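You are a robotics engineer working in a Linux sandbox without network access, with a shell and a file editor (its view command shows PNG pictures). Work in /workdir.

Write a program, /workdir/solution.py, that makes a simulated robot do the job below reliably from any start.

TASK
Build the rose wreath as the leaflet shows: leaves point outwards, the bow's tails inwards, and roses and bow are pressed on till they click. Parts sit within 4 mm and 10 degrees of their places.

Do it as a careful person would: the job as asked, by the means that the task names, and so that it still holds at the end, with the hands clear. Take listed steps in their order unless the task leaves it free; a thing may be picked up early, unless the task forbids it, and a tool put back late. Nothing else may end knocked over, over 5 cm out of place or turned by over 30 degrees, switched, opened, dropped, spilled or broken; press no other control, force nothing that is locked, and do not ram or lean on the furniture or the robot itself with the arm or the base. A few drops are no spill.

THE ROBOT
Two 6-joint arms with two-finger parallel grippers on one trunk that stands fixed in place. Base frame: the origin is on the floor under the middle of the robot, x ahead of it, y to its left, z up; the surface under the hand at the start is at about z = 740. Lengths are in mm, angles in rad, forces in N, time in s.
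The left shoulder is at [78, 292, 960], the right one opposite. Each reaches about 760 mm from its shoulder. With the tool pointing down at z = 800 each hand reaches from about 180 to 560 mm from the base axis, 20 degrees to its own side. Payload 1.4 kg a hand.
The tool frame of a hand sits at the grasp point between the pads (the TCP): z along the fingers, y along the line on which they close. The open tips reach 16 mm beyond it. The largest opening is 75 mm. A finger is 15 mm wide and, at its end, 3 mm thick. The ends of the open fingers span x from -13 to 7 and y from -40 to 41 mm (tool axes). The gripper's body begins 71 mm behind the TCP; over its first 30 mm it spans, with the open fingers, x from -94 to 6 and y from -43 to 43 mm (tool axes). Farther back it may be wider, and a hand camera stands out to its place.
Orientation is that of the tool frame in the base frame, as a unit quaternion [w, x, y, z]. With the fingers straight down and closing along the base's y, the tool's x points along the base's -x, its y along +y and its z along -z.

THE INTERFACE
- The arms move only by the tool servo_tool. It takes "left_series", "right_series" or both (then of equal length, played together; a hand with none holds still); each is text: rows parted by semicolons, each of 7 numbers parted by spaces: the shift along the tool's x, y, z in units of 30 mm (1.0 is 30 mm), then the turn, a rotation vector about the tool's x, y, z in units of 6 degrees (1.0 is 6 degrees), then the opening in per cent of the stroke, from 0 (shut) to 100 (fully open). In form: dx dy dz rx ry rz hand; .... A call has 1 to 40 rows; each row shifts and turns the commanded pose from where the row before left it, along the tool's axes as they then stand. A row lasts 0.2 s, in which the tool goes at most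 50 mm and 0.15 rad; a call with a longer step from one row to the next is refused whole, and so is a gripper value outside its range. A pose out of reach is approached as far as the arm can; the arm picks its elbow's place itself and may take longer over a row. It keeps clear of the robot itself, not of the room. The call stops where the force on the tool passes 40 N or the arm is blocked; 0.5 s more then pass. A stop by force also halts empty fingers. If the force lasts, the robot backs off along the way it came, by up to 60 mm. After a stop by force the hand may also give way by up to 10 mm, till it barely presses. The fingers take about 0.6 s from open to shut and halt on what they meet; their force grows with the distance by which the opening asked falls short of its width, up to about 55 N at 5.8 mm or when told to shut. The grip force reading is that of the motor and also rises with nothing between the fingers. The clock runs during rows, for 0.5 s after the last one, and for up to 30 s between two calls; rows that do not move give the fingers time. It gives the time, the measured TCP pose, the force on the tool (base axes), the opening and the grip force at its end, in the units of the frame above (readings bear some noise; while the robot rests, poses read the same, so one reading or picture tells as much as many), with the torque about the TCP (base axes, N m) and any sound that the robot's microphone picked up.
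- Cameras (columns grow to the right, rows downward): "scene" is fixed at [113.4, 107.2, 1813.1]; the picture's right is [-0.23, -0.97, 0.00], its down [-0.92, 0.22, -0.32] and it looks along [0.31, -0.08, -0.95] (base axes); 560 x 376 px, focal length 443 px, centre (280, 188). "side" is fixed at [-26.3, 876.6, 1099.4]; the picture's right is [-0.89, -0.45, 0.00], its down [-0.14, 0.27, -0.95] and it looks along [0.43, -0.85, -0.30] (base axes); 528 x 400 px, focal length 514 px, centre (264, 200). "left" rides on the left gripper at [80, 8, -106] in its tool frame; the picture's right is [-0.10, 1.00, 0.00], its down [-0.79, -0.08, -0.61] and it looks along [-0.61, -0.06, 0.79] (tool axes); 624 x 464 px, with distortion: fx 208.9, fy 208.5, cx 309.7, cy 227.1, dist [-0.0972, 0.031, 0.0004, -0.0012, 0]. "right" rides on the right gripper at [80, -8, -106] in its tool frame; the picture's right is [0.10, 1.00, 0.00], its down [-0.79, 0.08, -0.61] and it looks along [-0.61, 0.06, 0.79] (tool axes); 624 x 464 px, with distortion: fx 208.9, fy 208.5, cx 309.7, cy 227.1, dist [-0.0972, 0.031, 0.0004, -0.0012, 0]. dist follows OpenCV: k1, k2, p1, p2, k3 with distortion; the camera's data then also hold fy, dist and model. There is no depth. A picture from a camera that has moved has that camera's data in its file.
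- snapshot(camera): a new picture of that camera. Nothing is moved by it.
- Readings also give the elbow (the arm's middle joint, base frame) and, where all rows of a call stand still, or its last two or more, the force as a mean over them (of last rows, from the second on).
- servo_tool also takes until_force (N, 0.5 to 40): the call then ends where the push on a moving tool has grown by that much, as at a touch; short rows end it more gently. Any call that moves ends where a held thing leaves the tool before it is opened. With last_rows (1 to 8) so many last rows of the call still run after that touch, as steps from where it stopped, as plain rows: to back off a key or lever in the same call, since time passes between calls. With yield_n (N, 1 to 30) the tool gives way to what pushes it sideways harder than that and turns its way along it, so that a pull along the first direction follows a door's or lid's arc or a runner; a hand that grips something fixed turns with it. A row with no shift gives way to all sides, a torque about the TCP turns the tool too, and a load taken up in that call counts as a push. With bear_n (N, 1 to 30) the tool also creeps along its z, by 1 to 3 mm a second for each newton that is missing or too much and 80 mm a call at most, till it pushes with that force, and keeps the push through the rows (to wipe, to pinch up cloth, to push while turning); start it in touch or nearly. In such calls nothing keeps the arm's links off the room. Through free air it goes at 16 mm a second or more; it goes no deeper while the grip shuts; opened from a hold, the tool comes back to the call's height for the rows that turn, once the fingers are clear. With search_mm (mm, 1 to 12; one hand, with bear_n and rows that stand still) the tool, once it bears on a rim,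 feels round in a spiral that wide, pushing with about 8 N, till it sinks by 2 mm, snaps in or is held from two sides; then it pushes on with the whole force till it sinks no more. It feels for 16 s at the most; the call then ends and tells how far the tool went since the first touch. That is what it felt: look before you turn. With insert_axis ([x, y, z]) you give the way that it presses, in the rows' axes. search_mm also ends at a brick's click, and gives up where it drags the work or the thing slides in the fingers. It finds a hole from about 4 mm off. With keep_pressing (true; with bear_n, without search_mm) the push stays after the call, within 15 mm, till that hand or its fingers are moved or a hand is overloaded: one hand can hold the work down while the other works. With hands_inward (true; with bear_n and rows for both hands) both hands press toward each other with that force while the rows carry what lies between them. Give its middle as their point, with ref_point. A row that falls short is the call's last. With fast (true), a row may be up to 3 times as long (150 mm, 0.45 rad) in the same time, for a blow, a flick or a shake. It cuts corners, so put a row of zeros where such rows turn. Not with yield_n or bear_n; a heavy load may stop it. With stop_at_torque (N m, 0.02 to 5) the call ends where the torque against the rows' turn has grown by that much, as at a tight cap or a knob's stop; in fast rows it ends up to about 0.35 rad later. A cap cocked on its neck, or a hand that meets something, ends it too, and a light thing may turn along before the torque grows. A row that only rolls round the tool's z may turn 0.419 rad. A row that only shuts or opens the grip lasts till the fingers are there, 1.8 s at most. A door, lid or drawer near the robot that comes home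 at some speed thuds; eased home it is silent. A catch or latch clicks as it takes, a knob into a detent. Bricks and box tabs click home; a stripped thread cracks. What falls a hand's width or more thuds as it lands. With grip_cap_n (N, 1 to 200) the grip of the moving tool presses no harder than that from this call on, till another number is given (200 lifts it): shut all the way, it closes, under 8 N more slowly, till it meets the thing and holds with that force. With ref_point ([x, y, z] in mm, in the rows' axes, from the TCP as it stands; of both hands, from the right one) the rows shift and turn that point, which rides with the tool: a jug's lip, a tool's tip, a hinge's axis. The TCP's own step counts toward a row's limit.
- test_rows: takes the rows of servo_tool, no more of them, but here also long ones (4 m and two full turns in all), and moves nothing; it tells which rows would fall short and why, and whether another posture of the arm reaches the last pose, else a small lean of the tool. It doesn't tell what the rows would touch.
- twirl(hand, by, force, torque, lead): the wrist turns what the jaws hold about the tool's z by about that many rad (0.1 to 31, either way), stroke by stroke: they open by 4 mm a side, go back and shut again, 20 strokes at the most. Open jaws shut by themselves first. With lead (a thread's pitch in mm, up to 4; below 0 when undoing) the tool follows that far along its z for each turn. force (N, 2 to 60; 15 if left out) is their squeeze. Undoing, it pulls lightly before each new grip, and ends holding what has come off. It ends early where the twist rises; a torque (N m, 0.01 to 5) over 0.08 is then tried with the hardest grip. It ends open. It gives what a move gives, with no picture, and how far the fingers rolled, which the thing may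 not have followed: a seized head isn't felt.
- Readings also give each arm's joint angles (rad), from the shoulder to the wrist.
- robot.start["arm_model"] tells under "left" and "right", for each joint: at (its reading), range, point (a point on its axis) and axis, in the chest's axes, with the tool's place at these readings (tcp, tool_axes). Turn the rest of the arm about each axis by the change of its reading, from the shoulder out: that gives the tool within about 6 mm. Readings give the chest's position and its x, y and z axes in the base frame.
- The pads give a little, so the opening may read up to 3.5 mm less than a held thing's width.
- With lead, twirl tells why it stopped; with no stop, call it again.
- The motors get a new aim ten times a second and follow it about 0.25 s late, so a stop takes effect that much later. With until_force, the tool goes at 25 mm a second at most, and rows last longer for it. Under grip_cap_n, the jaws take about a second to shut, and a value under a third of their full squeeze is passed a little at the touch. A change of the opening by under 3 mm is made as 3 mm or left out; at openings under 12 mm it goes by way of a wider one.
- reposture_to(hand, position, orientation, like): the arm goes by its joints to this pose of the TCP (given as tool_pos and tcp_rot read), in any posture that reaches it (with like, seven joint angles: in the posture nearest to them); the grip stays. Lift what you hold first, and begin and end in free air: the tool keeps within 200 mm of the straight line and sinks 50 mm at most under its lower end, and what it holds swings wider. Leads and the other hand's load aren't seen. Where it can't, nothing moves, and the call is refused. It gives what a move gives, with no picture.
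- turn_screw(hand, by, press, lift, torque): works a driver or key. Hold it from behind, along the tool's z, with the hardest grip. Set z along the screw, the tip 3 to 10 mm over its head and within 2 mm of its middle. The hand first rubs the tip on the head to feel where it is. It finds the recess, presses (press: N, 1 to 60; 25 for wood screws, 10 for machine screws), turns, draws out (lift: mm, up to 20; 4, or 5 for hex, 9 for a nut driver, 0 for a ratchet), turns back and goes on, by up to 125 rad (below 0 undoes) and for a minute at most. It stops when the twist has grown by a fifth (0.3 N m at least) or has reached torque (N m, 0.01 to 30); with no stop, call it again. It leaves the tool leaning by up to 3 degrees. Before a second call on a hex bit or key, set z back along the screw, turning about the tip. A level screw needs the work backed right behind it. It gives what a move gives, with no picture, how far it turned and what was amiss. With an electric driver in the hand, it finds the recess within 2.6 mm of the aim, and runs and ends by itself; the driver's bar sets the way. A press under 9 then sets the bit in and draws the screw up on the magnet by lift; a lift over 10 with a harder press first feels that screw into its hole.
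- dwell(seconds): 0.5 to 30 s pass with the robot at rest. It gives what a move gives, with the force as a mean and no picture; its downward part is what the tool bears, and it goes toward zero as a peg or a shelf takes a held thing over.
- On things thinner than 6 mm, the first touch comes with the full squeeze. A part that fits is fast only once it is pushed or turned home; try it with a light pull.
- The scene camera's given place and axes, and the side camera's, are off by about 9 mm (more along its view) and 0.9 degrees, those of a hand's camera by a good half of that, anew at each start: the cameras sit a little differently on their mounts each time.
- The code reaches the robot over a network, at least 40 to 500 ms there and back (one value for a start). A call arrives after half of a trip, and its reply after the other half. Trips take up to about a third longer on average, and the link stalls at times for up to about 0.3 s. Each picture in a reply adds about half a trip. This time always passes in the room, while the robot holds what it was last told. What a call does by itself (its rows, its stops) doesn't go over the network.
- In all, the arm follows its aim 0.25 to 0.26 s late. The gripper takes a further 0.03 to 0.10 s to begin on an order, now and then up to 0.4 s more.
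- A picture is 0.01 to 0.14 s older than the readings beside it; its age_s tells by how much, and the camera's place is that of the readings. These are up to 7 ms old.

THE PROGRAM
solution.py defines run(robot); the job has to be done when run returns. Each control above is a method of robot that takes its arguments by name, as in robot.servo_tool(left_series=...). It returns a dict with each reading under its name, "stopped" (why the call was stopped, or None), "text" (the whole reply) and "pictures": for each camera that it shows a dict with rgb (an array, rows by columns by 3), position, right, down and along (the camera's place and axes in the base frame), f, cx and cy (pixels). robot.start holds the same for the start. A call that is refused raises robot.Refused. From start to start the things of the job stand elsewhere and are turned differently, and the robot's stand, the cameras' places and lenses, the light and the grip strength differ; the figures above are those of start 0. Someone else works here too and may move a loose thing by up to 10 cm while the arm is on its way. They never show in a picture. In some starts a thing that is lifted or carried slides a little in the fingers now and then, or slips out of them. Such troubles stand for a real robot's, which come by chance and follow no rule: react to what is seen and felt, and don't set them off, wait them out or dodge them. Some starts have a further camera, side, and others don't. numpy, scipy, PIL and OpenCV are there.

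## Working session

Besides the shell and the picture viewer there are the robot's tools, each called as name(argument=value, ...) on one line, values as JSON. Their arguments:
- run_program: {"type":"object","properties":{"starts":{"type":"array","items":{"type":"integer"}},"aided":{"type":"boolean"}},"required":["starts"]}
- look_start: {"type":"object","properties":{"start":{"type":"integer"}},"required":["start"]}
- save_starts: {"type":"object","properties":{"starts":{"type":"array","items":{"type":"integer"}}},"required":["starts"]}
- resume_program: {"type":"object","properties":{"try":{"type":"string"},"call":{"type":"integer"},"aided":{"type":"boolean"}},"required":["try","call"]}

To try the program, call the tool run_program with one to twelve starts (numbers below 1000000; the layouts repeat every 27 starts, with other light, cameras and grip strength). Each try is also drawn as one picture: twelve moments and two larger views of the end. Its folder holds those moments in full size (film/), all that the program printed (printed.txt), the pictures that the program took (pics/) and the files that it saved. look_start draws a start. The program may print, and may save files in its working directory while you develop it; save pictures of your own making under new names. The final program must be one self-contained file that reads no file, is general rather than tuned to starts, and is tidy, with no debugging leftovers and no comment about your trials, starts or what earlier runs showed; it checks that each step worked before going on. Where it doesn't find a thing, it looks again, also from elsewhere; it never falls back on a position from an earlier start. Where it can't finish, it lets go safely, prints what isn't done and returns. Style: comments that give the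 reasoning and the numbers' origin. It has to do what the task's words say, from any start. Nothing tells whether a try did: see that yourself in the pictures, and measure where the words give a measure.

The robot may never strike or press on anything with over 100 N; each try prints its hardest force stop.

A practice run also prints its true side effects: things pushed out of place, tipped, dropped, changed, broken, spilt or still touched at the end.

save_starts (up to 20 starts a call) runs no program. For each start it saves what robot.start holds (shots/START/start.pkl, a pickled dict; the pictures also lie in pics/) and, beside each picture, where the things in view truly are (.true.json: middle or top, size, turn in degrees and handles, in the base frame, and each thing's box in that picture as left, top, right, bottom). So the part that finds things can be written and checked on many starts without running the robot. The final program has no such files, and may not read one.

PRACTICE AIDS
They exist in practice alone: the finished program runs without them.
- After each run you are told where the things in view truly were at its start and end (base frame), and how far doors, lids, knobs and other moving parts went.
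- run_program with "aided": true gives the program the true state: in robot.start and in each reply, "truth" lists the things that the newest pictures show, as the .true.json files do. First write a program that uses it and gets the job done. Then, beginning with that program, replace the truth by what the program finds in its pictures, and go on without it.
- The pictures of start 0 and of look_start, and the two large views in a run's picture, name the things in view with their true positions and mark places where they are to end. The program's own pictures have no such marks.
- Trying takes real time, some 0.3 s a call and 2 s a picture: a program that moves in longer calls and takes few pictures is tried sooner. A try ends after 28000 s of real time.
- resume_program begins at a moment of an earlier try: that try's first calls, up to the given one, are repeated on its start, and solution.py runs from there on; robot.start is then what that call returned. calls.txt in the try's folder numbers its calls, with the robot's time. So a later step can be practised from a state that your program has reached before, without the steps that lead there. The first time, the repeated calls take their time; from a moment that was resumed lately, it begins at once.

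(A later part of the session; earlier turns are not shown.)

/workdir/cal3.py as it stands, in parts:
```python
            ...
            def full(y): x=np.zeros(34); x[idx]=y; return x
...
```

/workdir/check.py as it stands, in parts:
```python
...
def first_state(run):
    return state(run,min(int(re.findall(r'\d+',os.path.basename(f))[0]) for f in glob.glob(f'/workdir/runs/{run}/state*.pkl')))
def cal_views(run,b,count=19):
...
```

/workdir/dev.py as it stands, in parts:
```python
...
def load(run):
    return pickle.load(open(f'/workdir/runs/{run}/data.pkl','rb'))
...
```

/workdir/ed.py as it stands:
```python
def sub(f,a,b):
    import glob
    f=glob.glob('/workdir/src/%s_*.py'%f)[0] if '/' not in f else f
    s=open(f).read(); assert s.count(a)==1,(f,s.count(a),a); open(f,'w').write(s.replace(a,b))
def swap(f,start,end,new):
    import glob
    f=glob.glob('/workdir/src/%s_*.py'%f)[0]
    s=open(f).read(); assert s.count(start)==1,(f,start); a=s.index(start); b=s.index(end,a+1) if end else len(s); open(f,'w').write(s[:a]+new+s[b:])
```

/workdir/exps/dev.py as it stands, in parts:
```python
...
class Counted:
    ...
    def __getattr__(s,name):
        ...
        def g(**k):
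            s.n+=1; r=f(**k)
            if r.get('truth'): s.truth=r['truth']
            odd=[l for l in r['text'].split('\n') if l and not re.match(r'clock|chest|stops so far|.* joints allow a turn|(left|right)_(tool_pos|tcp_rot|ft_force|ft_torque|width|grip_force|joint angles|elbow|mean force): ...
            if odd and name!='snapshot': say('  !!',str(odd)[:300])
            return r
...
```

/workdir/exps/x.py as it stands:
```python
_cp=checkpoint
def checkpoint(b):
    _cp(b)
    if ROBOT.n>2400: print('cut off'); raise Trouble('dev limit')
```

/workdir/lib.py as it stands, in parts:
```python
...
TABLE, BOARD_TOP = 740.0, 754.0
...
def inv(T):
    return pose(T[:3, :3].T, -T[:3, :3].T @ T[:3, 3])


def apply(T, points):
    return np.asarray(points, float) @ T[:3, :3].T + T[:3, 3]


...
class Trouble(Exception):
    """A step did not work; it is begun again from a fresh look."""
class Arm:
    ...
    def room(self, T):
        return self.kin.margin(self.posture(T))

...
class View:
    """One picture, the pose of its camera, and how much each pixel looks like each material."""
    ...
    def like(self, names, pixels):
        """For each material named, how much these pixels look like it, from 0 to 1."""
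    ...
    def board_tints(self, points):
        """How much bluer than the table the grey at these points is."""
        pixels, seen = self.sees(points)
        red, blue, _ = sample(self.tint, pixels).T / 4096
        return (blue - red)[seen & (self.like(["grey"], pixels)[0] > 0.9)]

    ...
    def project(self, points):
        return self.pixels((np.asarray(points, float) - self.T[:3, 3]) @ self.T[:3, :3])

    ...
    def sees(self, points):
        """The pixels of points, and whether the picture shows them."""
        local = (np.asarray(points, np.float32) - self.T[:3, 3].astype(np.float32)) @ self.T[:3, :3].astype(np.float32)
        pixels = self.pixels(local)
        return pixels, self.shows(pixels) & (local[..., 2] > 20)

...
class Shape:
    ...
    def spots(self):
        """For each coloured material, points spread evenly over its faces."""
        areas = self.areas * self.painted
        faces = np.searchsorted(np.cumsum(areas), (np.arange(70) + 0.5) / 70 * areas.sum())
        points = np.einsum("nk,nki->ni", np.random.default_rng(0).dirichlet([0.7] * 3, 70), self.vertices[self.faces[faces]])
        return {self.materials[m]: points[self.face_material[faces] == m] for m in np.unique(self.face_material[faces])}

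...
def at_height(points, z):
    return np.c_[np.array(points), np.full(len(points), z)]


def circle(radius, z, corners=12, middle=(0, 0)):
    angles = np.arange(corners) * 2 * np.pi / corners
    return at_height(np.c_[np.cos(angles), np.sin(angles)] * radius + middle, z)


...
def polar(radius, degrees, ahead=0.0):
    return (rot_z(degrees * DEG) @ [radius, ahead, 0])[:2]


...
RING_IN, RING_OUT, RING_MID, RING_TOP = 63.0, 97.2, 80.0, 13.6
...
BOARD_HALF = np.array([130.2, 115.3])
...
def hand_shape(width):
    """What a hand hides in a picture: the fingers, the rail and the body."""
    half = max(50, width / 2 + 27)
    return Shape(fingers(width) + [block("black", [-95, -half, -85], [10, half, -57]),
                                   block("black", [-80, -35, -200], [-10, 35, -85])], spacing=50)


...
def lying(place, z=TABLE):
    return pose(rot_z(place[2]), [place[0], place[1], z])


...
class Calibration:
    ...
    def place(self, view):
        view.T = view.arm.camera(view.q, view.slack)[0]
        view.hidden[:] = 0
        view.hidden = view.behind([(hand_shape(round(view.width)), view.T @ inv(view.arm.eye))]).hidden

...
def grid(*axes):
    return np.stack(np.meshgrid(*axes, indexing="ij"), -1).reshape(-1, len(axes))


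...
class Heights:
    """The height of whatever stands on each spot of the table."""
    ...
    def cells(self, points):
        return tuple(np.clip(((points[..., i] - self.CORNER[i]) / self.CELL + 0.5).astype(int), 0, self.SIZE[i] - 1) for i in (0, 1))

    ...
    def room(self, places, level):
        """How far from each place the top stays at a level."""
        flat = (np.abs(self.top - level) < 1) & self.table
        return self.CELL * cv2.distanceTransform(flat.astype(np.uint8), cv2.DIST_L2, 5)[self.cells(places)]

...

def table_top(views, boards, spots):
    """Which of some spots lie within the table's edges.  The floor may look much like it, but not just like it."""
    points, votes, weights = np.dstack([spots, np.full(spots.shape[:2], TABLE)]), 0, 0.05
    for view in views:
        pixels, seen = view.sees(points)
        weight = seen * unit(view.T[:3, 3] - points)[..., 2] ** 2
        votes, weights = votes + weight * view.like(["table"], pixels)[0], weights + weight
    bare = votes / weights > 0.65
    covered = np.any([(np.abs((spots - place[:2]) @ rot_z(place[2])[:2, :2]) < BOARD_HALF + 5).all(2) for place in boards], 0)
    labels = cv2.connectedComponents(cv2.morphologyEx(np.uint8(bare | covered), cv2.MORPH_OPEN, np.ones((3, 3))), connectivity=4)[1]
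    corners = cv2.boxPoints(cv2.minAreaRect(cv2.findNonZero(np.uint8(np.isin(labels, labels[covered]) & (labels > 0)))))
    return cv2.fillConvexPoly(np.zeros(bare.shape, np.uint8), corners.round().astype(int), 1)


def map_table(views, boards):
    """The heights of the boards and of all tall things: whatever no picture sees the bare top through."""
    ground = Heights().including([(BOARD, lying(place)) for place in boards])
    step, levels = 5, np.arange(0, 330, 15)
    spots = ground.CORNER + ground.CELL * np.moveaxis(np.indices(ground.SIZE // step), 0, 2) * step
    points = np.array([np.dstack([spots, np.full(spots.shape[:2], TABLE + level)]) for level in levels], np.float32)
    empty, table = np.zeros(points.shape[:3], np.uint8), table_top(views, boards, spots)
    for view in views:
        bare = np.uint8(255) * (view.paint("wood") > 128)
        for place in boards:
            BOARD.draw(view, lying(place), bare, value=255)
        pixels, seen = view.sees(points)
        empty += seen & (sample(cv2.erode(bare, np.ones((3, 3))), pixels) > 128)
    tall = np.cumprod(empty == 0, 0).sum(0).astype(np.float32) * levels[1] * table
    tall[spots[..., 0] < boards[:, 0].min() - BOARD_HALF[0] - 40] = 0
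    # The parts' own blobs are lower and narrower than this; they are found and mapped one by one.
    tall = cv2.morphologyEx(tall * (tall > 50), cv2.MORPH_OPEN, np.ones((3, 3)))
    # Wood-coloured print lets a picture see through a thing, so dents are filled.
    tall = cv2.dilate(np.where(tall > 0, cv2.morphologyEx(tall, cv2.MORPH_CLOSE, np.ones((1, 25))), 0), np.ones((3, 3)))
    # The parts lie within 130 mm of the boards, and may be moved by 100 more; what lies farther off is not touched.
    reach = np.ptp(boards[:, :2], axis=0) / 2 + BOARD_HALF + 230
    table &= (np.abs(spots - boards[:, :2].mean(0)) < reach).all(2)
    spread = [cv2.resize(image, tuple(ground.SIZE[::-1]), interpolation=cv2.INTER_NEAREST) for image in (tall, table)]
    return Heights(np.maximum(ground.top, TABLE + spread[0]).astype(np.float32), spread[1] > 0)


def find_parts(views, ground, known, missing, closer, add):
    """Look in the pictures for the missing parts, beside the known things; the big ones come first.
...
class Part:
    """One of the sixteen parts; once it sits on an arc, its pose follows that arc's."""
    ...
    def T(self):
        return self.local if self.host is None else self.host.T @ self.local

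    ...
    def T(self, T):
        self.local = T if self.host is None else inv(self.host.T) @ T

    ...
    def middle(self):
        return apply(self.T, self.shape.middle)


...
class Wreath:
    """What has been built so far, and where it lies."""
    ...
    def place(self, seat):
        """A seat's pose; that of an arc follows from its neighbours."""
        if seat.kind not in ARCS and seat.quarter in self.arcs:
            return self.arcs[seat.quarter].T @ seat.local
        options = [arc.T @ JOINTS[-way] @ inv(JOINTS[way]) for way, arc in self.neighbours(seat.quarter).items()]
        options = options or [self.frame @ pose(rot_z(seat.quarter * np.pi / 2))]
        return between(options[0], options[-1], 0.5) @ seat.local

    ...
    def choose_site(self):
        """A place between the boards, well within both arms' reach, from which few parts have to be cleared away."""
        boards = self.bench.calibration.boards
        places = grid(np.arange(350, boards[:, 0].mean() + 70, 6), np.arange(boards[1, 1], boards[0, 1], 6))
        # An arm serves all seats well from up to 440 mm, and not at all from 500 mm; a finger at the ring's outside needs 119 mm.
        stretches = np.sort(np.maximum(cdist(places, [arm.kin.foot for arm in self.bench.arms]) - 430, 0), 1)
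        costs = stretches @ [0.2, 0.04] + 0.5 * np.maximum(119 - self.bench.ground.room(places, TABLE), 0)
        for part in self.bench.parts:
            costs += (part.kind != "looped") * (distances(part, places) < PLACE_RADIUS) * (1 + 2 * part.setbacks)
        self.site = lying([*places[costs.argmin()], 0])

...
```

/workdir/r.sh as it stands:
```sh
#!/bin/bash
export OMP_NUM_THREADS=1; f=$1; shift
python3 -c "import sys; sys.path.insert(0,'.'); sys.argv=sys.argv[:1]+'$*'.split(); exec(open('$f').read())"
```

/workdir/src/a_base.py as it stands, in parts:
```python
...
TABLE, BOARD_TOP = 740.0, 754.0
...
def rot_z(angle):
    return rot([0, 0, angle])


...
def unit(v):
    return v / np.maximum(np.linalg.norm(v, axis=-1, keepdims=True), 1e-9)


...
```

View /workdir/tmp/seen.png

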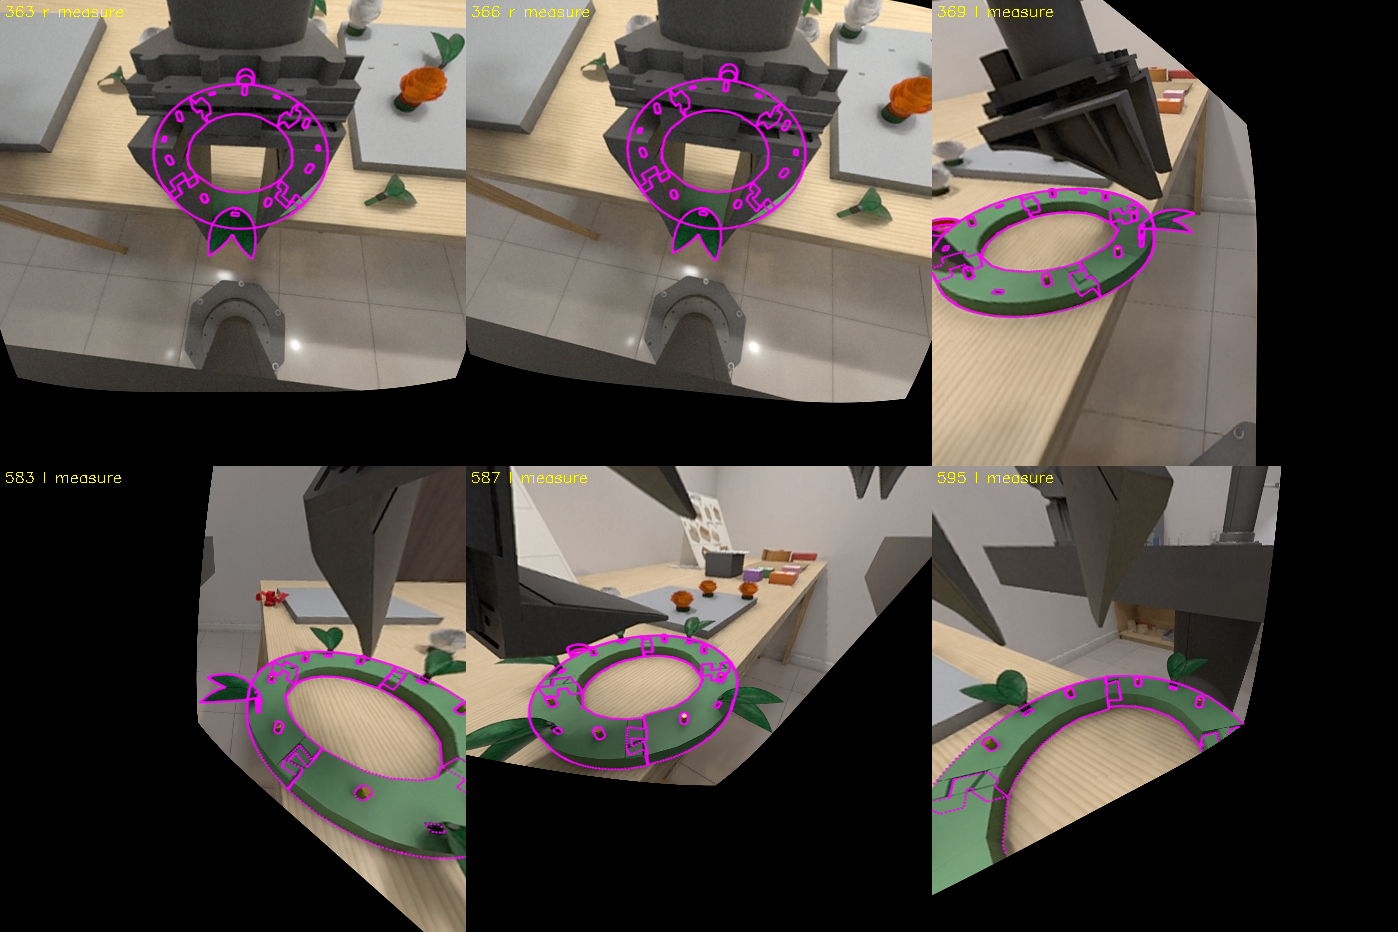

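```bash
cd /workdir; cat > tmp/e.py <<'E'
from ed import *
swap('fa','def table_top(','def map_table(','''def table_top(views, boards, spots):
    """Which of some spots lie within the table's edges.  The floor may look much like it, but not just like it."""
    points, votes, weights = np.dstack([spots, np.full(spots.shape[:2], TABLE)]), 0, 0.05
    for view in views:
        pixels, seen = view.sees(points)
        weight = seen * unit(view.T[:3, 3] - points)[..., 2] ** 2
        votes, weights = votes + weight * view.like(["table"], pixels)[0], weights + weight
    covered = np.any([(np.abs((spots - place[:2]) @ rot_z(place[2])[:2, :2]) < BOARD_HALF + 5).all(2) for place in boards], 0)
    bare = (votes / weights > 0.65) | covered
    # The table's front passes for its top in places, so the front edge is the line that has the most bare spots behind it.
    front, edges = (spots[..., 0] < boards[:, 0].min()) & (np.abs(spots[..., 1] - boards[:, 1].mean()) < 400), []
    for angle in np.arange(-15, 15, 0.5):
        depths = spots @ polar(1, angle)
        order = np.argsort(-depths[front])
        gains = np.cumsum(bare[front][order] - 0.5)
        edges.append((gains.max(), depths >= depths[front][order][gains.argmax()]))
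    behind = max(edges, key=lambda edge: edge[0])[1]
    labels = cv2.connectedComponents(cv2.morphologyEx(np.uint8(bare & behind), cv2.MORPH_OPEN, np.ones((3, 3))), connectivity=4)[1]
    corners = cv2.boxPoints(cv2.minAreaRect(cv2.findNonZero(np.uint8(np.isin(labels, labels[covered]) & (labels > 0)))))
    return cv2.fillConvexPoly(np.zeros(bare.shape, np.uint8), corners.round().astype(int), 1) & behind


''')
E
./r.sh tmp/e.py; grep -n "def polar" -A3 src/a_base.py; cat src/f_space.py | head -60; python3 build.py exps/dev.py exps/x.py; cat seen.py
```

```text
# ---------------------------------------------------------------- room to move

def stack(R, p):
    """Poses from stacks of rotations and places."""
    T = np.zeros(np.broadcast_shapes(np.shape(R)[:-2], np.shape(p)[:-1]) + (4, 4))
    T[..., :3, :3], T[..., :3, 3], T[..., 3, 3] = R, p, 1
    return T


def spread_out(T, points):
    """The same points carried by each pose of a stack."""
    return points.astype(np.float32) @ T[:, :3, :3].transpose(0, 2, 1).astype(np.float32) + T[:, None, :3, 3].astype(np.float32)


def grid(*axes):
    return np.stack(np.meshgrid(*axes, indexing="ij"), -1).reshape(-1, len(axes))


def batches(items, size):
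    return np.array_split(items, len(items) // size + 1)


def finger_back(z):
    """The tool's x at a finger's sloping back; its straight front is at 7 and its end at z = 16."""
    return np.interp(z, [-64, -45, -20, 4, 16], [-94.5, -56.5, -34.5, -13.5, -7])


def finger_points(depths, spacing):
    """Points on both faces of both fingers of a shut gripper."""
    return np.array([[x, side * y, z] for z in depths for side in (-1, 1)
                     for x in np.linspace(finger_back(z), 7, int((7 - finger_back(z)) / spacing) + 2)
                     for y in (0.01, np.interp(z, [-64, -45, -20, 4, 16], [24, 21, 8, 4.5, 3]))])


TIPS = finger_points((16, 12, 7, 1, -5, -11), 5)
PLATES = finger_points((-21, -33, -45, -55, -64), 14)
BODY = np.vstack([grid(np.linspace(-94, 6, 8), np.linspace(-45, 45, 7), [-72]),  # the rail
                  *(circle(radius, z, 14, (-44, 0)) for radius, z in ((45, -95), (32, -115), (50, -138), (62, -160), (62, -195))),
                  grid(np.linspace(0, 70, 6), [0], [-111]),  # the camera's rod, and its cube of 24 mm
                  grid([-12, 12], [-20, 0, 20], [-12, 12]) @ rot_y(-0.66).T + [87.3, 0, -115.5]])
WRIST = np.array([-44.0, 0, -166])  # a motor stands out from here, away from the robot
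# Balls that hold a hand, for keeping the two arms apart: x, y, z and radius.
BALLS = np.array([[0, 0, 0, 42], [-25, 0, -42, 62], [-44, 0, -85, 70], [*WRIST, 70], [35, 0, -111, 25], [87, 0, -115, 28]])


def arm_balls(arm, q):
    tool, joints, axes = arm.kin.chain(q)
    joints[1:4] -= np.outer((joints[1:4] - joints[0]) @ axes[1], axes[1])
    across = np.cross(UP, unit(joints[3] - joints[0]))
    over = unit(np.cross(joints[3] - joints[2], across))  # the forearm runs above the line of its joints
    motor = apply(tool, WRIST) + 65 * unit(np.cross(tool[:3, 2], across))
    links = np.vstack([np.linspace(joints[1], joints[2], 5), np.linspace(joints[2], joints[3], 6) + 25 * over, joints[3], motor])
    return np.vstack([apply(tool, BALLS[:, :3]), links]), np.r_[BALLS[:, 3], np.full(len(links), 52)]


def apart(first, second):
    """The gap between two sets of balls."""
    return (np.linalg.norm(first[0][:, None] - second[0], axis=2) - first[1][:, None] - second[1]).min()


import sys,os
from dev import *
def marks(run):
    out=[]
    with open(f'/workdir/runs/{run}/marks.pkl','rb') as f:
        while True:
            try: out.append(pickle.load(f))
            except EOFError: return out
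def picture(run,call,cam=None):
    snaps=[int(l.split()[0]) for l in open(f'/workdir/runs/{run}/calls.txt') if 'snapshot' in l]
    files=sorted(glob.glob(f'/workdir/runs/{run}/pics/*.png'),key=lambda f:int(os.path.basename(f).split('_')[0]))
    base=files[snaps.index(call)-len(snaps)][:-4]; assert cam is None or base.endswith(cam),base
    p=json.load(open(base+'.json')); p['rgb']=cv2.imread(base+'.png')[...,::-1].copy(); return p
def overlay(v,items,X,size,W=310):
    im,f=zoom(v.picture,X,size,W,v.T,True); im=gamma(im,.7)
    for sh,T in items:
        c=sh.outline(v,T)[0]
        if len(c):
            for u in f(apply(T,sh.marks[c])): cv2.circle(im,tuple((u*16).astype(int)),9,(255,0,255),-1,cv2.LINE_AA,4)
    return im
if __name__=='__main__':
    # seen.py run size(0=auto) calls(a-b,c,...) [cols] [focus x,y,z]: zoomed overlays of marked pictures
    run=sys.argv[1]; size=float(sys.argv[2]); cols=int(sys.argv[4]) if len(sys.argv)>4 else 4; ims=[]
    spans=[[int(x) for x in s.split('-')] for s in sys.argv[3].split(',')]
    for l in {(l['call'],l['tag'][:4]):l for l in marks(run)}.values():
        if len(sys.argv)>6 and not l['tag'].startswith(sys.argv[6]): continue
        if not l['items'] or not any(s[0]<=l['call']<=s[-1] for s in spans): continue
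        v=View(picture(run,l['call'],l['cam']),l['T']); k,T=l['items'][0]
        im=overlay(v,[(SHAPES[k],T) for k,T in l['items']],apply(T,eval(sys.argv[5]) if len(sys.argv)>5 and sys.argv[5]!='-' else SHAPES[k].middle),size or (190 if k in('plain','looped') else 90),1400//cols); cv2.putText(im,'%d %s %s'%(l['call'],l['cam'][0],l['tag']),(4,16),0,.5,(0,255,255),1); ims.append(im)
    montage(ims[:24],'/workdir/tmp/seen.png',cols)
```

```bash
cd /workdir; sed -n 60,111p src/f_space.py; grep -n "polar" src/*.py | head -3;  cat > tmp/t.py <<'E'
from check import *
import lib, numpy as np, cv2, sys
out=[]
runs=sorted(glob.glob('runs/059_*'))+sorted(glob.glob('runs/058_*'))
for run in runs:
    run=run.split('/')[1]
    b = first_state(run); bench=b.bench
    old=bench.ground
    for n in bench.tints:
        f=f'/workdir/runs/{run}/pics/000_{n}'; p=json.load(open(f+'.json')); p['rgb']=cv2.imread(f+'.png')[...,::-1].copy()
        bench.tints[n]=(View(p).wood,bench.tints[n][1])
    views=cal_views(run,b)
    new=map_table(views,bench.calibration.boards)
    def front(g):
        xs=np.arange(150,400.); return [xs[g.table[g.cells(np.c_[xs,0*xs+y])].argmax()] for y in (300,0,-300)]
    b.wreath=Wreath(bench); b.wreath.choose_site(); s0=b.wreath.site[:2,3]; bench.ground=new; b.wreath.choose_site()
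    print(run,front(old),front(new),s0.round(),b.wreath.site[:2,3].round(),flush=True)
    v=views[0]; im=cv2.resize(v.rgb[...,::-1],None,fx=1,fy=1).copy()
    c=cv2.findContours(np.uint8(new.table),cv2.RETR_EXTERNAL,cv2.CHAIN_APPROX_NONE)[0][0][::9,0,::-1]
    for u in v.project(at_height(new.CORNER+new.CELL*c,740)): cv2.circle(im,tuple(u.astype(int).tolist()),1,(255,0,255),-1)
    out.append(im[90:330,30:380])
cv2.imwrite('tmp/g.png', np.vstack([np.hstack(out[i:i+4]) for i in range(0,24,4)]))
E
./r.sh tmp/t.py
```

```text
class Heights:
    """The height of whatever stands on each spot of the table."""

    CELL, CORNER, SIZE = 2.0, np.array([60.0, -820.0]), np.array([450, 820])

    def __init__(self, top=None, table=None):
        if top is None:
            top = np.full(self.SIZE, TABLE, np.float32)
            top[:54] = 888  # the arms keep clear of the robot's own bar, which test_rows shows to end at x = 168
        self.top, self.table = top, table  # the second tells which spots belong to the work space on the table
        self.grown = {}

    def cells(self, points):
        return tuple(np.clip(((points[..., i] - self.CORNER[i]) / self.CELL + 0.5).astype(int), 0, self.SIZE[i] - 1) for i in (0, 1))

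    def within(self, point, radius):
        return np.linalg.norm(np.moveaxis(np.indices(self.SIZE), 0, 2) * self.CELL + self.CORNER - point[:2], axis=2) < radius

    def including(self, things):
        top = self.top.copy()
        for shape, T in things:
            points = apply(T, shape.surface)
            np.maximum.at(top, self.cells(points), points[:, 2])
        return Heights(np.maximum(top, cv2.medianBlur(top, 3)), self.table)

    def under(self, points, radius=0):
        """The greatest height within a radius of each point."""
        size = 2 * max(round(radius / self.CELL), 0) + 1
        if size not in self.grown:
            self.grown[size] = cv2.dilate(self.top, cv2.getStructuringElement(cv2.MORPH_ELLIPSE, (size, size)))
        return self.grown[size][self.cells(points)]

    def room(self, places, level):
        """How far from each place the top stays at a level."""
        flat = (np.abs(self.top - level) < 1) & self.table
        return self.CELL * cv2.distanceTransform(flat.astype(np.uint8), cv2.DIST_L2, 5)[self.cells(places)]

    def clears(self, T, points, beside, above, widths=None):
        """For each pose, whether these points keep their distances; widths opens points on the fingers."""
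        world = spread_out(T, points)
        if widths is not None:
            world += np.sign(points[:, 1:2]).astype(np.float32) * (T[:, None, :3, 1] * np.reshape(widths, (-1, 1, 1)) / 2).astype(np.float32)
        return (world[..., 2] - self.under(world, beside)).min(1, initial=np.inf) > above

    def free(self, T, widths, beside=0, above=0):
        """For each tool pose, whether the hand touches nothing; the distances add to the least ones."""
        motor = spread_out(T, WRIST[None])[:, 0] + 60 * unit([1, 0, 0] - T[:, :3, 2] * T[:, :1, 2])
        widths, free = np.broadcast_to(widths, len(T)), motor[:, 2] - self.under(motor, 56) > 45
        for points, side, top, opens in ((TIPS, 2, 1, True), (BODY, 8, 4, False), (PLATES, 8, 3, True)):
            free[free] = self.clears(T[free], points, side + beside, top + above, widths[free] if opens else None)
        return free
src/d_shapes.py:32:def polar(radius, degrees, ahead=0.0):
src/d_shapes.py:47:    rims = [[polar(np.sqrt(r * r - depth ** 2), 45, -depth)] + [polar(r, a) for a in (21.6, 8.6, -8.3, -21.2, -45)]
src/d_shapes.py:51:        corners = [near] + [polar(RING_OUT, a) for a in np.linspace(*ends, 5)] + [far]
059_start81 [np.float64(209.0), np.float64(209.0), np.float64(209.0)] [np.float64(219.0), np.float64(219.0), np.float64(219.0)] [392.  73.] [392.  73.]
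059_start82 [np.float64(239.0), np.float64(239.0), np.float64(239.0)] [np.float64(299.0), np.float64(289.0), np.float64(279.0)] [362.  29.] [410.  53.]
059_start83 [np.float64(269.0), np.float64(269.0), np.float64(269.0)] [np.float64(279.0), np.float64(289.0), np.float64(289.0)] [392.  28.] [410.  52.]
059_start84 [np.float64(209.0), np.float64(209.0), np.float64(209.0)] [np.float64(239.0), np.float64(229.0), np.float64(229.0)] [350. -17.] [350. -17.]
059_start85 [np.float64(309.0), np.float64(309.0), np.float64(309.0)] [np.float64(329.0), np.float64(329.0), np.float64(329.0)] [428. -62.] [446.  52.]
059_start86 [np.float64(239.0), np.float64(150.0), np.float64(150.0)] [np.float64(249.0), np.float64(239.0), np.float64(239.0)] [350. 207.] [362.  21.]
059_start87 [np.float64(269.0), np.float64(269.0), np.float64(269.0)] [np.float64(289.0), np.float64(289.0), np.float64(279.0)] [392. 104.] [410.  74.]
059_start89 [np.float64(179.0), np.float64(179.0), np.float64(179.0)] [np.float64(179.0), np.float64(179.0), np.float64(179.0)] [380. -26.] [380. -26.]
059_start90 [np.float64(219.0), np.float64(219.0), np.float64(219.0)] [np.float64(239.0), np.float64(229.0), np.float64(229.0)] [350.  38.] [350.  38.]
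059_start91 [np.float64(169.0), np.float64(169.0), np.float64(169.0)] [np.float64(189.0), np.float64(189.0), np.float64(179.0)] [350.  37.] [350.  37.]
059_start92 [np.float64(199.0), np.float64(199.0), np.float64(199.0)] [np.float64(239.0), np.float64(229.0), np.float64(219.0)] [350.   7.] [350.   7.]
059_start93 [np.float64(319.0), np.float64(319.0), np.float64(319.0)] [np.float64(329.0), np.float64(329.0), np.float64(339.0)] [434. -67.] [446.  71.]
058_start34 [np.float64(279.0), np.float64(279.0), np.float64(289.0)] [np.float64(289.0), np.float64(289.0), np.float64(289.0)] [398.  34.] [410.  52.]
058_start45 [np.float64(279.0), np.float64(279.0), np.float64(279.0)] [np.float64(289.0), np.float64(289.0), np.float64(299.0)] [398.  37.] [410.  49.]
058_start47 [np.float64(219.0), np.float64(219.0), np.float64(219.0)] [np.float64(239.0), np.float64(239.0), np.float64(229.0)] [356.  79.] [368.  73.]
058_start49 [np.float64(179.0), np.float64(179.0), np.float64(179.0)] [np.float64(179.0), np.float64(179.0), np.float64(179.0)] [350.   1.] [350.   1.]
058_start50 [np.float64(229.0), np.float64(229.0), np.float64(229.0)] [np.float64(229.0), np.float64(229.0), np.float64(239.0)] [350.  34.] [350.  28.]
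058_start52 [np.float64(269.0), np.float64(269.0), np.float64(269.0)] [np.float64(279.0), np.float64(279.0), np.float64(279.0)] [392. 101.] [398. 101.]
058_start53 [np.float64(249.0), np.float64(249.0), np.float64(249.0)] [np.float64(299.0), np.float64(289.0), np.float64(279.0)] [374.  73.] [410.  61.]
058_start69 [np.float64(169.0), np.float64(169.0), np.float64(169.0)] [np.float64(179.0), np.float64(189.0), np.float64(189.0)] [350.  84.] [350.  84.]
058_start70 [np.float64(229.0), np.float64(229.0), np.float64(229.0)] [np.float64(229.0), np.float64(229.0), np.float64(229.0)] [350.  25.] [350.  25.]
058_start71 [np.float64(219.0), np.float64(219.0), np.float64(219.0)] [np.float64(219.0), np.float64(219.0), np.float64(229.0)] [350. 125.] [350. 125.]
058_start75 [np.float64(259.0), np.float64(259.0), np.float64(249.0)] [np.float64(299.0), np.float64(279.0), np.float64(269.0)] [380. 110.] [410. 110.]
058_start78 [np.float64(219.0), np.float64(219.0), np.float64(219.0)] [np.float64(229.0), np.float64(229.0), np.float64(239.0)] [350. 130.] [350. 130.]
```

View /workdir/tmp/g.png

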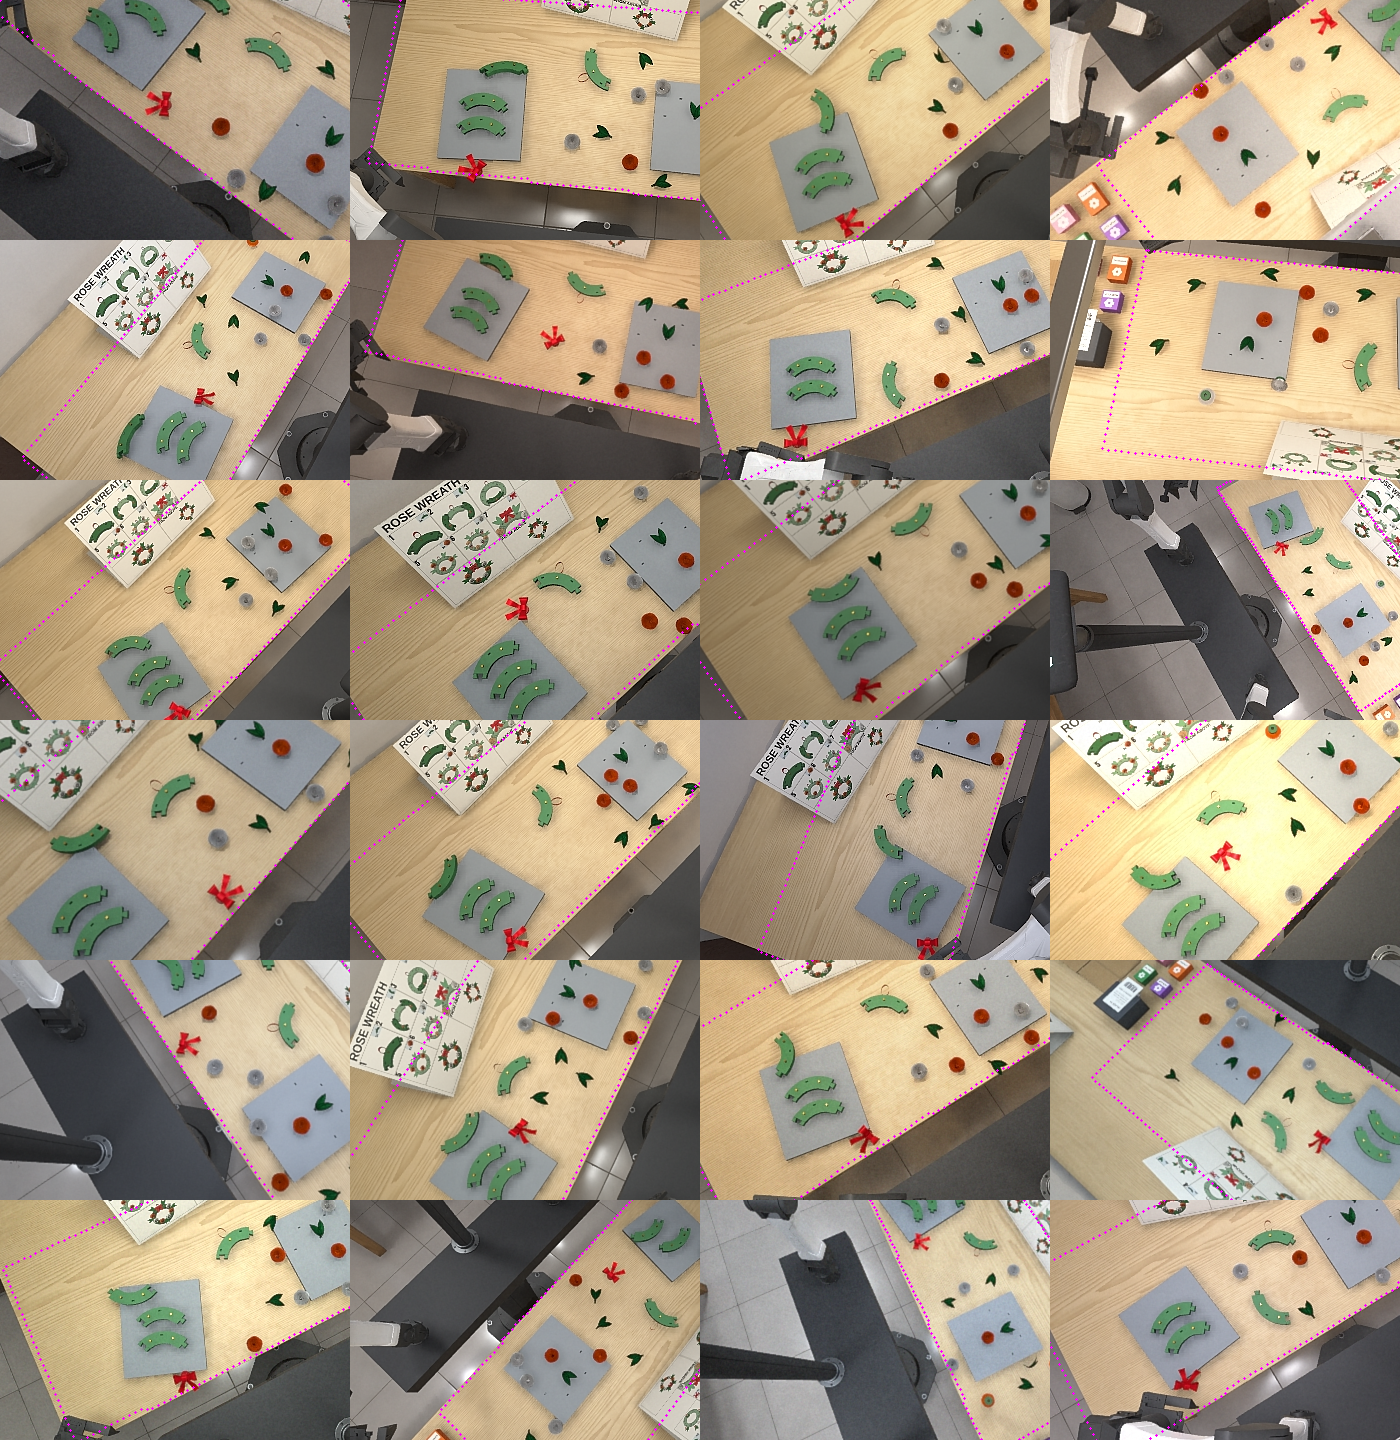

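```bash
cd /workdir; cat > tmp/e.py <<'E'
from ed import *
sub('i','''        boards = self.bench.calibration.boards
        places = grid(np.arange(350''','''        boards, ground = self.bench.calibration.boards, self.bench.ground
        places = grid(np.arange(350''')
swap('i','        # An arm serves all seats well','        for part in self.bench.parts:','''        # An arm serves all seats well from up to 440 mm, and not at all from 500 mm.
        stretches = np.sort(np.maximum(cdist(places, [arm.kin.foot for arm in self.bench.arms]) - 430, 0), 1)
        # A finger at the ring's outside needs 119 mm to a board; an arc that overhangs the table's edge would tip when pressed.
        crowded, overhanging = 119 - Heights(ground.top, True).room(places, TABLE), RING_OUT + 8 - ground.room(places, TABLE)
        costs = stretches @ [0.2, 0.04] + 0.5 * np.maximum(crowded, 0) + np.maximum(overhanging, 0)
''')
E
./r.sh tmp/e.py; grep -n "RING_OUT.*=" src/d_shapes.py | head -2; python3 build.py exps/dev.py exps/x.py
cat runs/05[6-9]_*/printed.txt | grep -E "^(Setback|In doubt|Stopped)" | sed -E 's/(orange|white) rose/rose/; s/(left|right)/X/' | sort | uniq -c | sort -rn
grep -c "leaf does not sit" runs/05[6-9]_*/printed.txt | grep -v ":0"
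cat > tmp/t.py <<'E'
from check import *
import lib, numpy as np, cv2, sys
for run in sys.argv[1:]:
    b = first_state(run); bench=b.bench
    for n in bench.tints:
        f=f'/workdir/runs/{run}/pics/000_{n}'; p=json.load(open(f+'.json')); p['rgb']=cv2.imread(f+'.png')[...,::-1].copy()
        bench.tints[n]=(View(p).wood,)
    views=cal_views(run,b); boards=bench.calibration.boards
    views=[views[0]]+[v.behind([(hand_shape(75),v.T@inv(v.arm.eye))]) for v in views[1:]]
    points = np.vstack([apply(lying(place, BOARD_TOP), at_height(grid(*[np.arange(-100, 101, 8)] * 2), 0)) for place in boards])
    for own in ([views[0]],views[1:10],views[10:]):
        m=np.median(np.concatenate([v.board_tints(points) for v in own]))
        for v in own: v.board=m
    bench.ground=map_table(views,boards); old=bench.parts; bench.parts=[]; asked=[]
    def closer(p,n): asked.append(p[:2].round()); raise Trouble('')
    find_parts(views,bench.ground,bench.things,bench.missing,closer,lambda k,T: bench.parts.append(Part(k,T)))
    b.wreath=Wreath(bench); b.wreath.choose_site()
    lost=[(p.kind,p.middle[:2].round()) for p in old if min(np.linalg.norm(p.middle-q.middle) for q in bench.parts)>15]
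    print(run,len(bench.parts),'lost',lost,'asked',asked,b.wreath.site[:2,3].round(),flush=True)
E
export OMP_NUM_THREADS=1; ./r.sh tmp/t.py 059_start86 059_start82 058_start53 058_start75 058_start45 058_start47 059_start84 059_start89 059_start91 059_start93 059_start85 058_start49 | grep -v " find "
```

```text
38:RING_IN, RING_OUT, RING_MID, RING_TOP = 63.0, 97.2, 80.0, 13.6
     44 Setback: the wreath is not seen
     42 Setback: the leaf may have been moved
     20 Setback: no free way for the X arm
     16 Setback: no leaf is found
     15 Setback: the X arm fell short
     13 Setback: the bow does not click on
     12 Setback: the leaf was not gripped well
     12 Setback: the leaf is not where it was
      6 Setback: no looped arc is found
      6 Setback: no grasp for the leaf
      5 Setback: no grasp for the plain arc
      4 Setback: the leaf does not sit in its place
      3 Setback: the rose is not where it was
      3 Setback: the rose does not click on
      3 Setback: the plain arc is not where it was
      3 Setback: the plain arc does not sit in its place
      3 Setback: the looped arc is not where it was
      2 Setback: the X arm is held up
      1 Setback: the plain arc was not gripped well
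      1 Setback: the plain arc may have been moved
      1 Setback: the looped arc was not gripped well
      1 Setback: the looped arc may have been moved
      1 Setback: stopped in row 6 (X hand): the held thing left the tool; the commanded pose is now the measured one
      1 Setback: stopped in row 5 (X hand): the held thing left the tool; the commanded pose is now the measured one
      1 Setback: stopped in row 4 (X hand): the held thing left the tool; the commanded pose is now the measured one
      1 Setback: stopped in row 4 (X hand): the force on the tool passed its limit at 40 N (the readings are from after the stop); the commanded pose is now the measured one
      1 Setback: stopped in row 3 (X hand): the held thing left the tool; the commanded pose is now the measured one
      1 Setback: stopped in row 16 (X hand): the held thing left the tool; the commanded pose is now the measured one
      1 Setback: stopped in row 11 (X hand): the held thing left the tool; the commanded pose is now the measured one
      1 In doubt: the plain arc on quarter 2.
runs/057_start43/printed.txt:1
runs/059_start82/printed.txt:3
059_start86 14 lost [] asked [array([ 585., -240.]), array([ 690., -340.]), array([ 560., -250.]), array([575., 375.])] [356.  45.]
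059_start82 16 lost [] asked [] [398.  35.]
058_start53 14 lost [('white', array([647., -84.])), ('white', array([ 389., -227.]))] asked [array([650., -85.]), array([675., -85.]), array([ 390., -230.])] [404.  61.]
058_start75 13 lost [('white', array([ 294., -152.])), ('white', array([657.,  42.])), ('leaf', array([ 539., -269.]))] asked [array([ 295., -150.]), array([660.,  45.]), array([ 535., -280.]), array([685.,  45.])] [398. 110.]
058_start45 12 lost [('white', array([ 462., -315.])), ('white', array([ 581., -354.])), ('white', array([ 633., -274.])), ('leaf', array([641., -53.]))] asked [array([ 465., -315.]), array([ 585., -355.]), array([ 635., -275.]), array([ 475., -335.]), array([640., -50.]), array([ 610., -270.])] [398.  37.]
058_start47 14 lost [('white', array([543.,  -7.])), ('leaf', array([ 687., -233.]))] asked [array([545., -10.]), array([ 690., -235.]), array([565.,   0.]), array([710., 250.])] [356.  79.]
059_start84 15 lost [('leaf', array([ 401., -522.]))] asked [array([ 405., -525.])] [350. -17.]
059_start89 13 lost [('white', array([ 592., -402.])), ('white', array([ 540., -213.])), ('leaf', array([ 461., -552.]))] asked [array([ 585., -395.]), array([550., 230.]), array([ 550., -220.]), array([ 600., -405.]), array([500., 180.])] [380. -26.]
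059_start91 15 lost [('leaf', array([ 225., -262.]))] asked [array([ 215., -260.])] [350.  37.]
059_start93 14 lost [('white', array([ 701., -378.])), ('white', array([ 556., -444.]))] asked [array([ 705., -380.]), array([ 560., -450.]), array([ 730., -390.]), array([ 675., -370.])] [434.  71.]
059_start85 13 lost [('white', array([ 356., -183.])), ('white', array([ 495., -217.])), ('leaf', array([ 734., -121.]))] asked [array([ 355., -185.]), array([ 495., -220.]), array([ 735., -120.]), array([620., 375.]), array([660., 440.])] [434. -56.]
058_start49 14 lost [('white', array([ 499., -451.])), ('leaf', array([ 590., -374.]))] asked [array([ 500., -450.]), array([ 590., -375.]), array([ 520., -465.]), array([ 485., -430.]), array([650., -35.]), array([670., 115.])] [350.   1.]
```

```bash
cd /workdir; for r in runs/05[89]_*; do echo "$(basename $r) $(wc -l < $r/calls.txt): $(grep -E 'SETBACK' $r/log.txt | sed -E 's/ *([0-9]+) SETBACK (the )?/\1 /' | cut -c1-40 | head -8 | tr '\n' ';')"; done; grep -c -E "bow does not|wreath is not" runs/05[6-9]_*/printed.txt | grep -v ":0"
```

```text
058_start34 1301: 516 leaf may have been moved;651 leaf was not gripped well;1123 white rose is not where it was;
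058_start45 1048: 425 leaf may have been moved;
058_start47 1062: 336 leaf may have been moved;
058_start49 1081: 
058_start50 1133: 556 leaf was not gripped well;667 no grasp for the leaf;
058_start52 1014: 
058_start53 1069: 
058_start69 1235: 297 plain arc does not sit in its place;532 no grasp for the leaf;724 leaf may have been moved;
058_start70 1055: 
058_start71 1136: 145 looped arc is not where it was;546 no free way for the left arm;
058_start75 1680: 625 leaf may have been moved;1399 orange rose does not click on;
058_start78 1318: 404 leaf may have been moved;635 leaf may have been moved;
059_start81 1113: 317 plain arc does not sit in its place;480 leaf may have been moved;
059_start82 1537: 609 leaf does not sit in its place;644 leaf was not gripped well;658 leaf was not gripped well;741 wreath is not seen;785 leaf does not sit in its place;858 leaf does not sit in its place;940 leaf is not where it was;1003 no leaf is found;
059_start83 1380: 527 leaf may have been moved;691 leaf may have been moved;1248 white rose does not click on;
059_start84 1036: 170 stopped in row 3 (right hand): the h;
059_start85 1551: 632 leaf may have been moved;652 right arm fell short;653 right arm fell short;722 leaf was not gripped well;906 leaf was not gripped well;943 leaf may have been moved;973 leaf may have been moved;
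059_start86 308: 211 no looped arc is found;230 no looped arc is found;249 no looped arc is found;268 no looped arc is found;287 no looped arc is found;306 no looped arc is found;
059_start87 1162: 449 leaf may have been moved;
059_start89 1327: 178 looped arc was not gripped well;198 stopped in row 6 (right hand): the h;1002 white rose is not where it was;1124 white rose is not where it was;
059_start90 1012: 443 leaf may have been moved;
059_start91 1185: 584 right arm fell short;619 leaf may have been moved;679 leaf may have been moved;
059_start92 1083: 
059_start93 1541: 118 left arm fell short;128 looped arc is not where it was;225 plain arc may have been moved;235 plain arc is not where it was;259 plain arc was not gripped well;904 no free way for the right arm;
runs/057_start43/printed.txt:18
runs/057_start44/printed.txt:36
runs/057_start51/printed.txt:2
runs/059_start82/printed.txt:1
```

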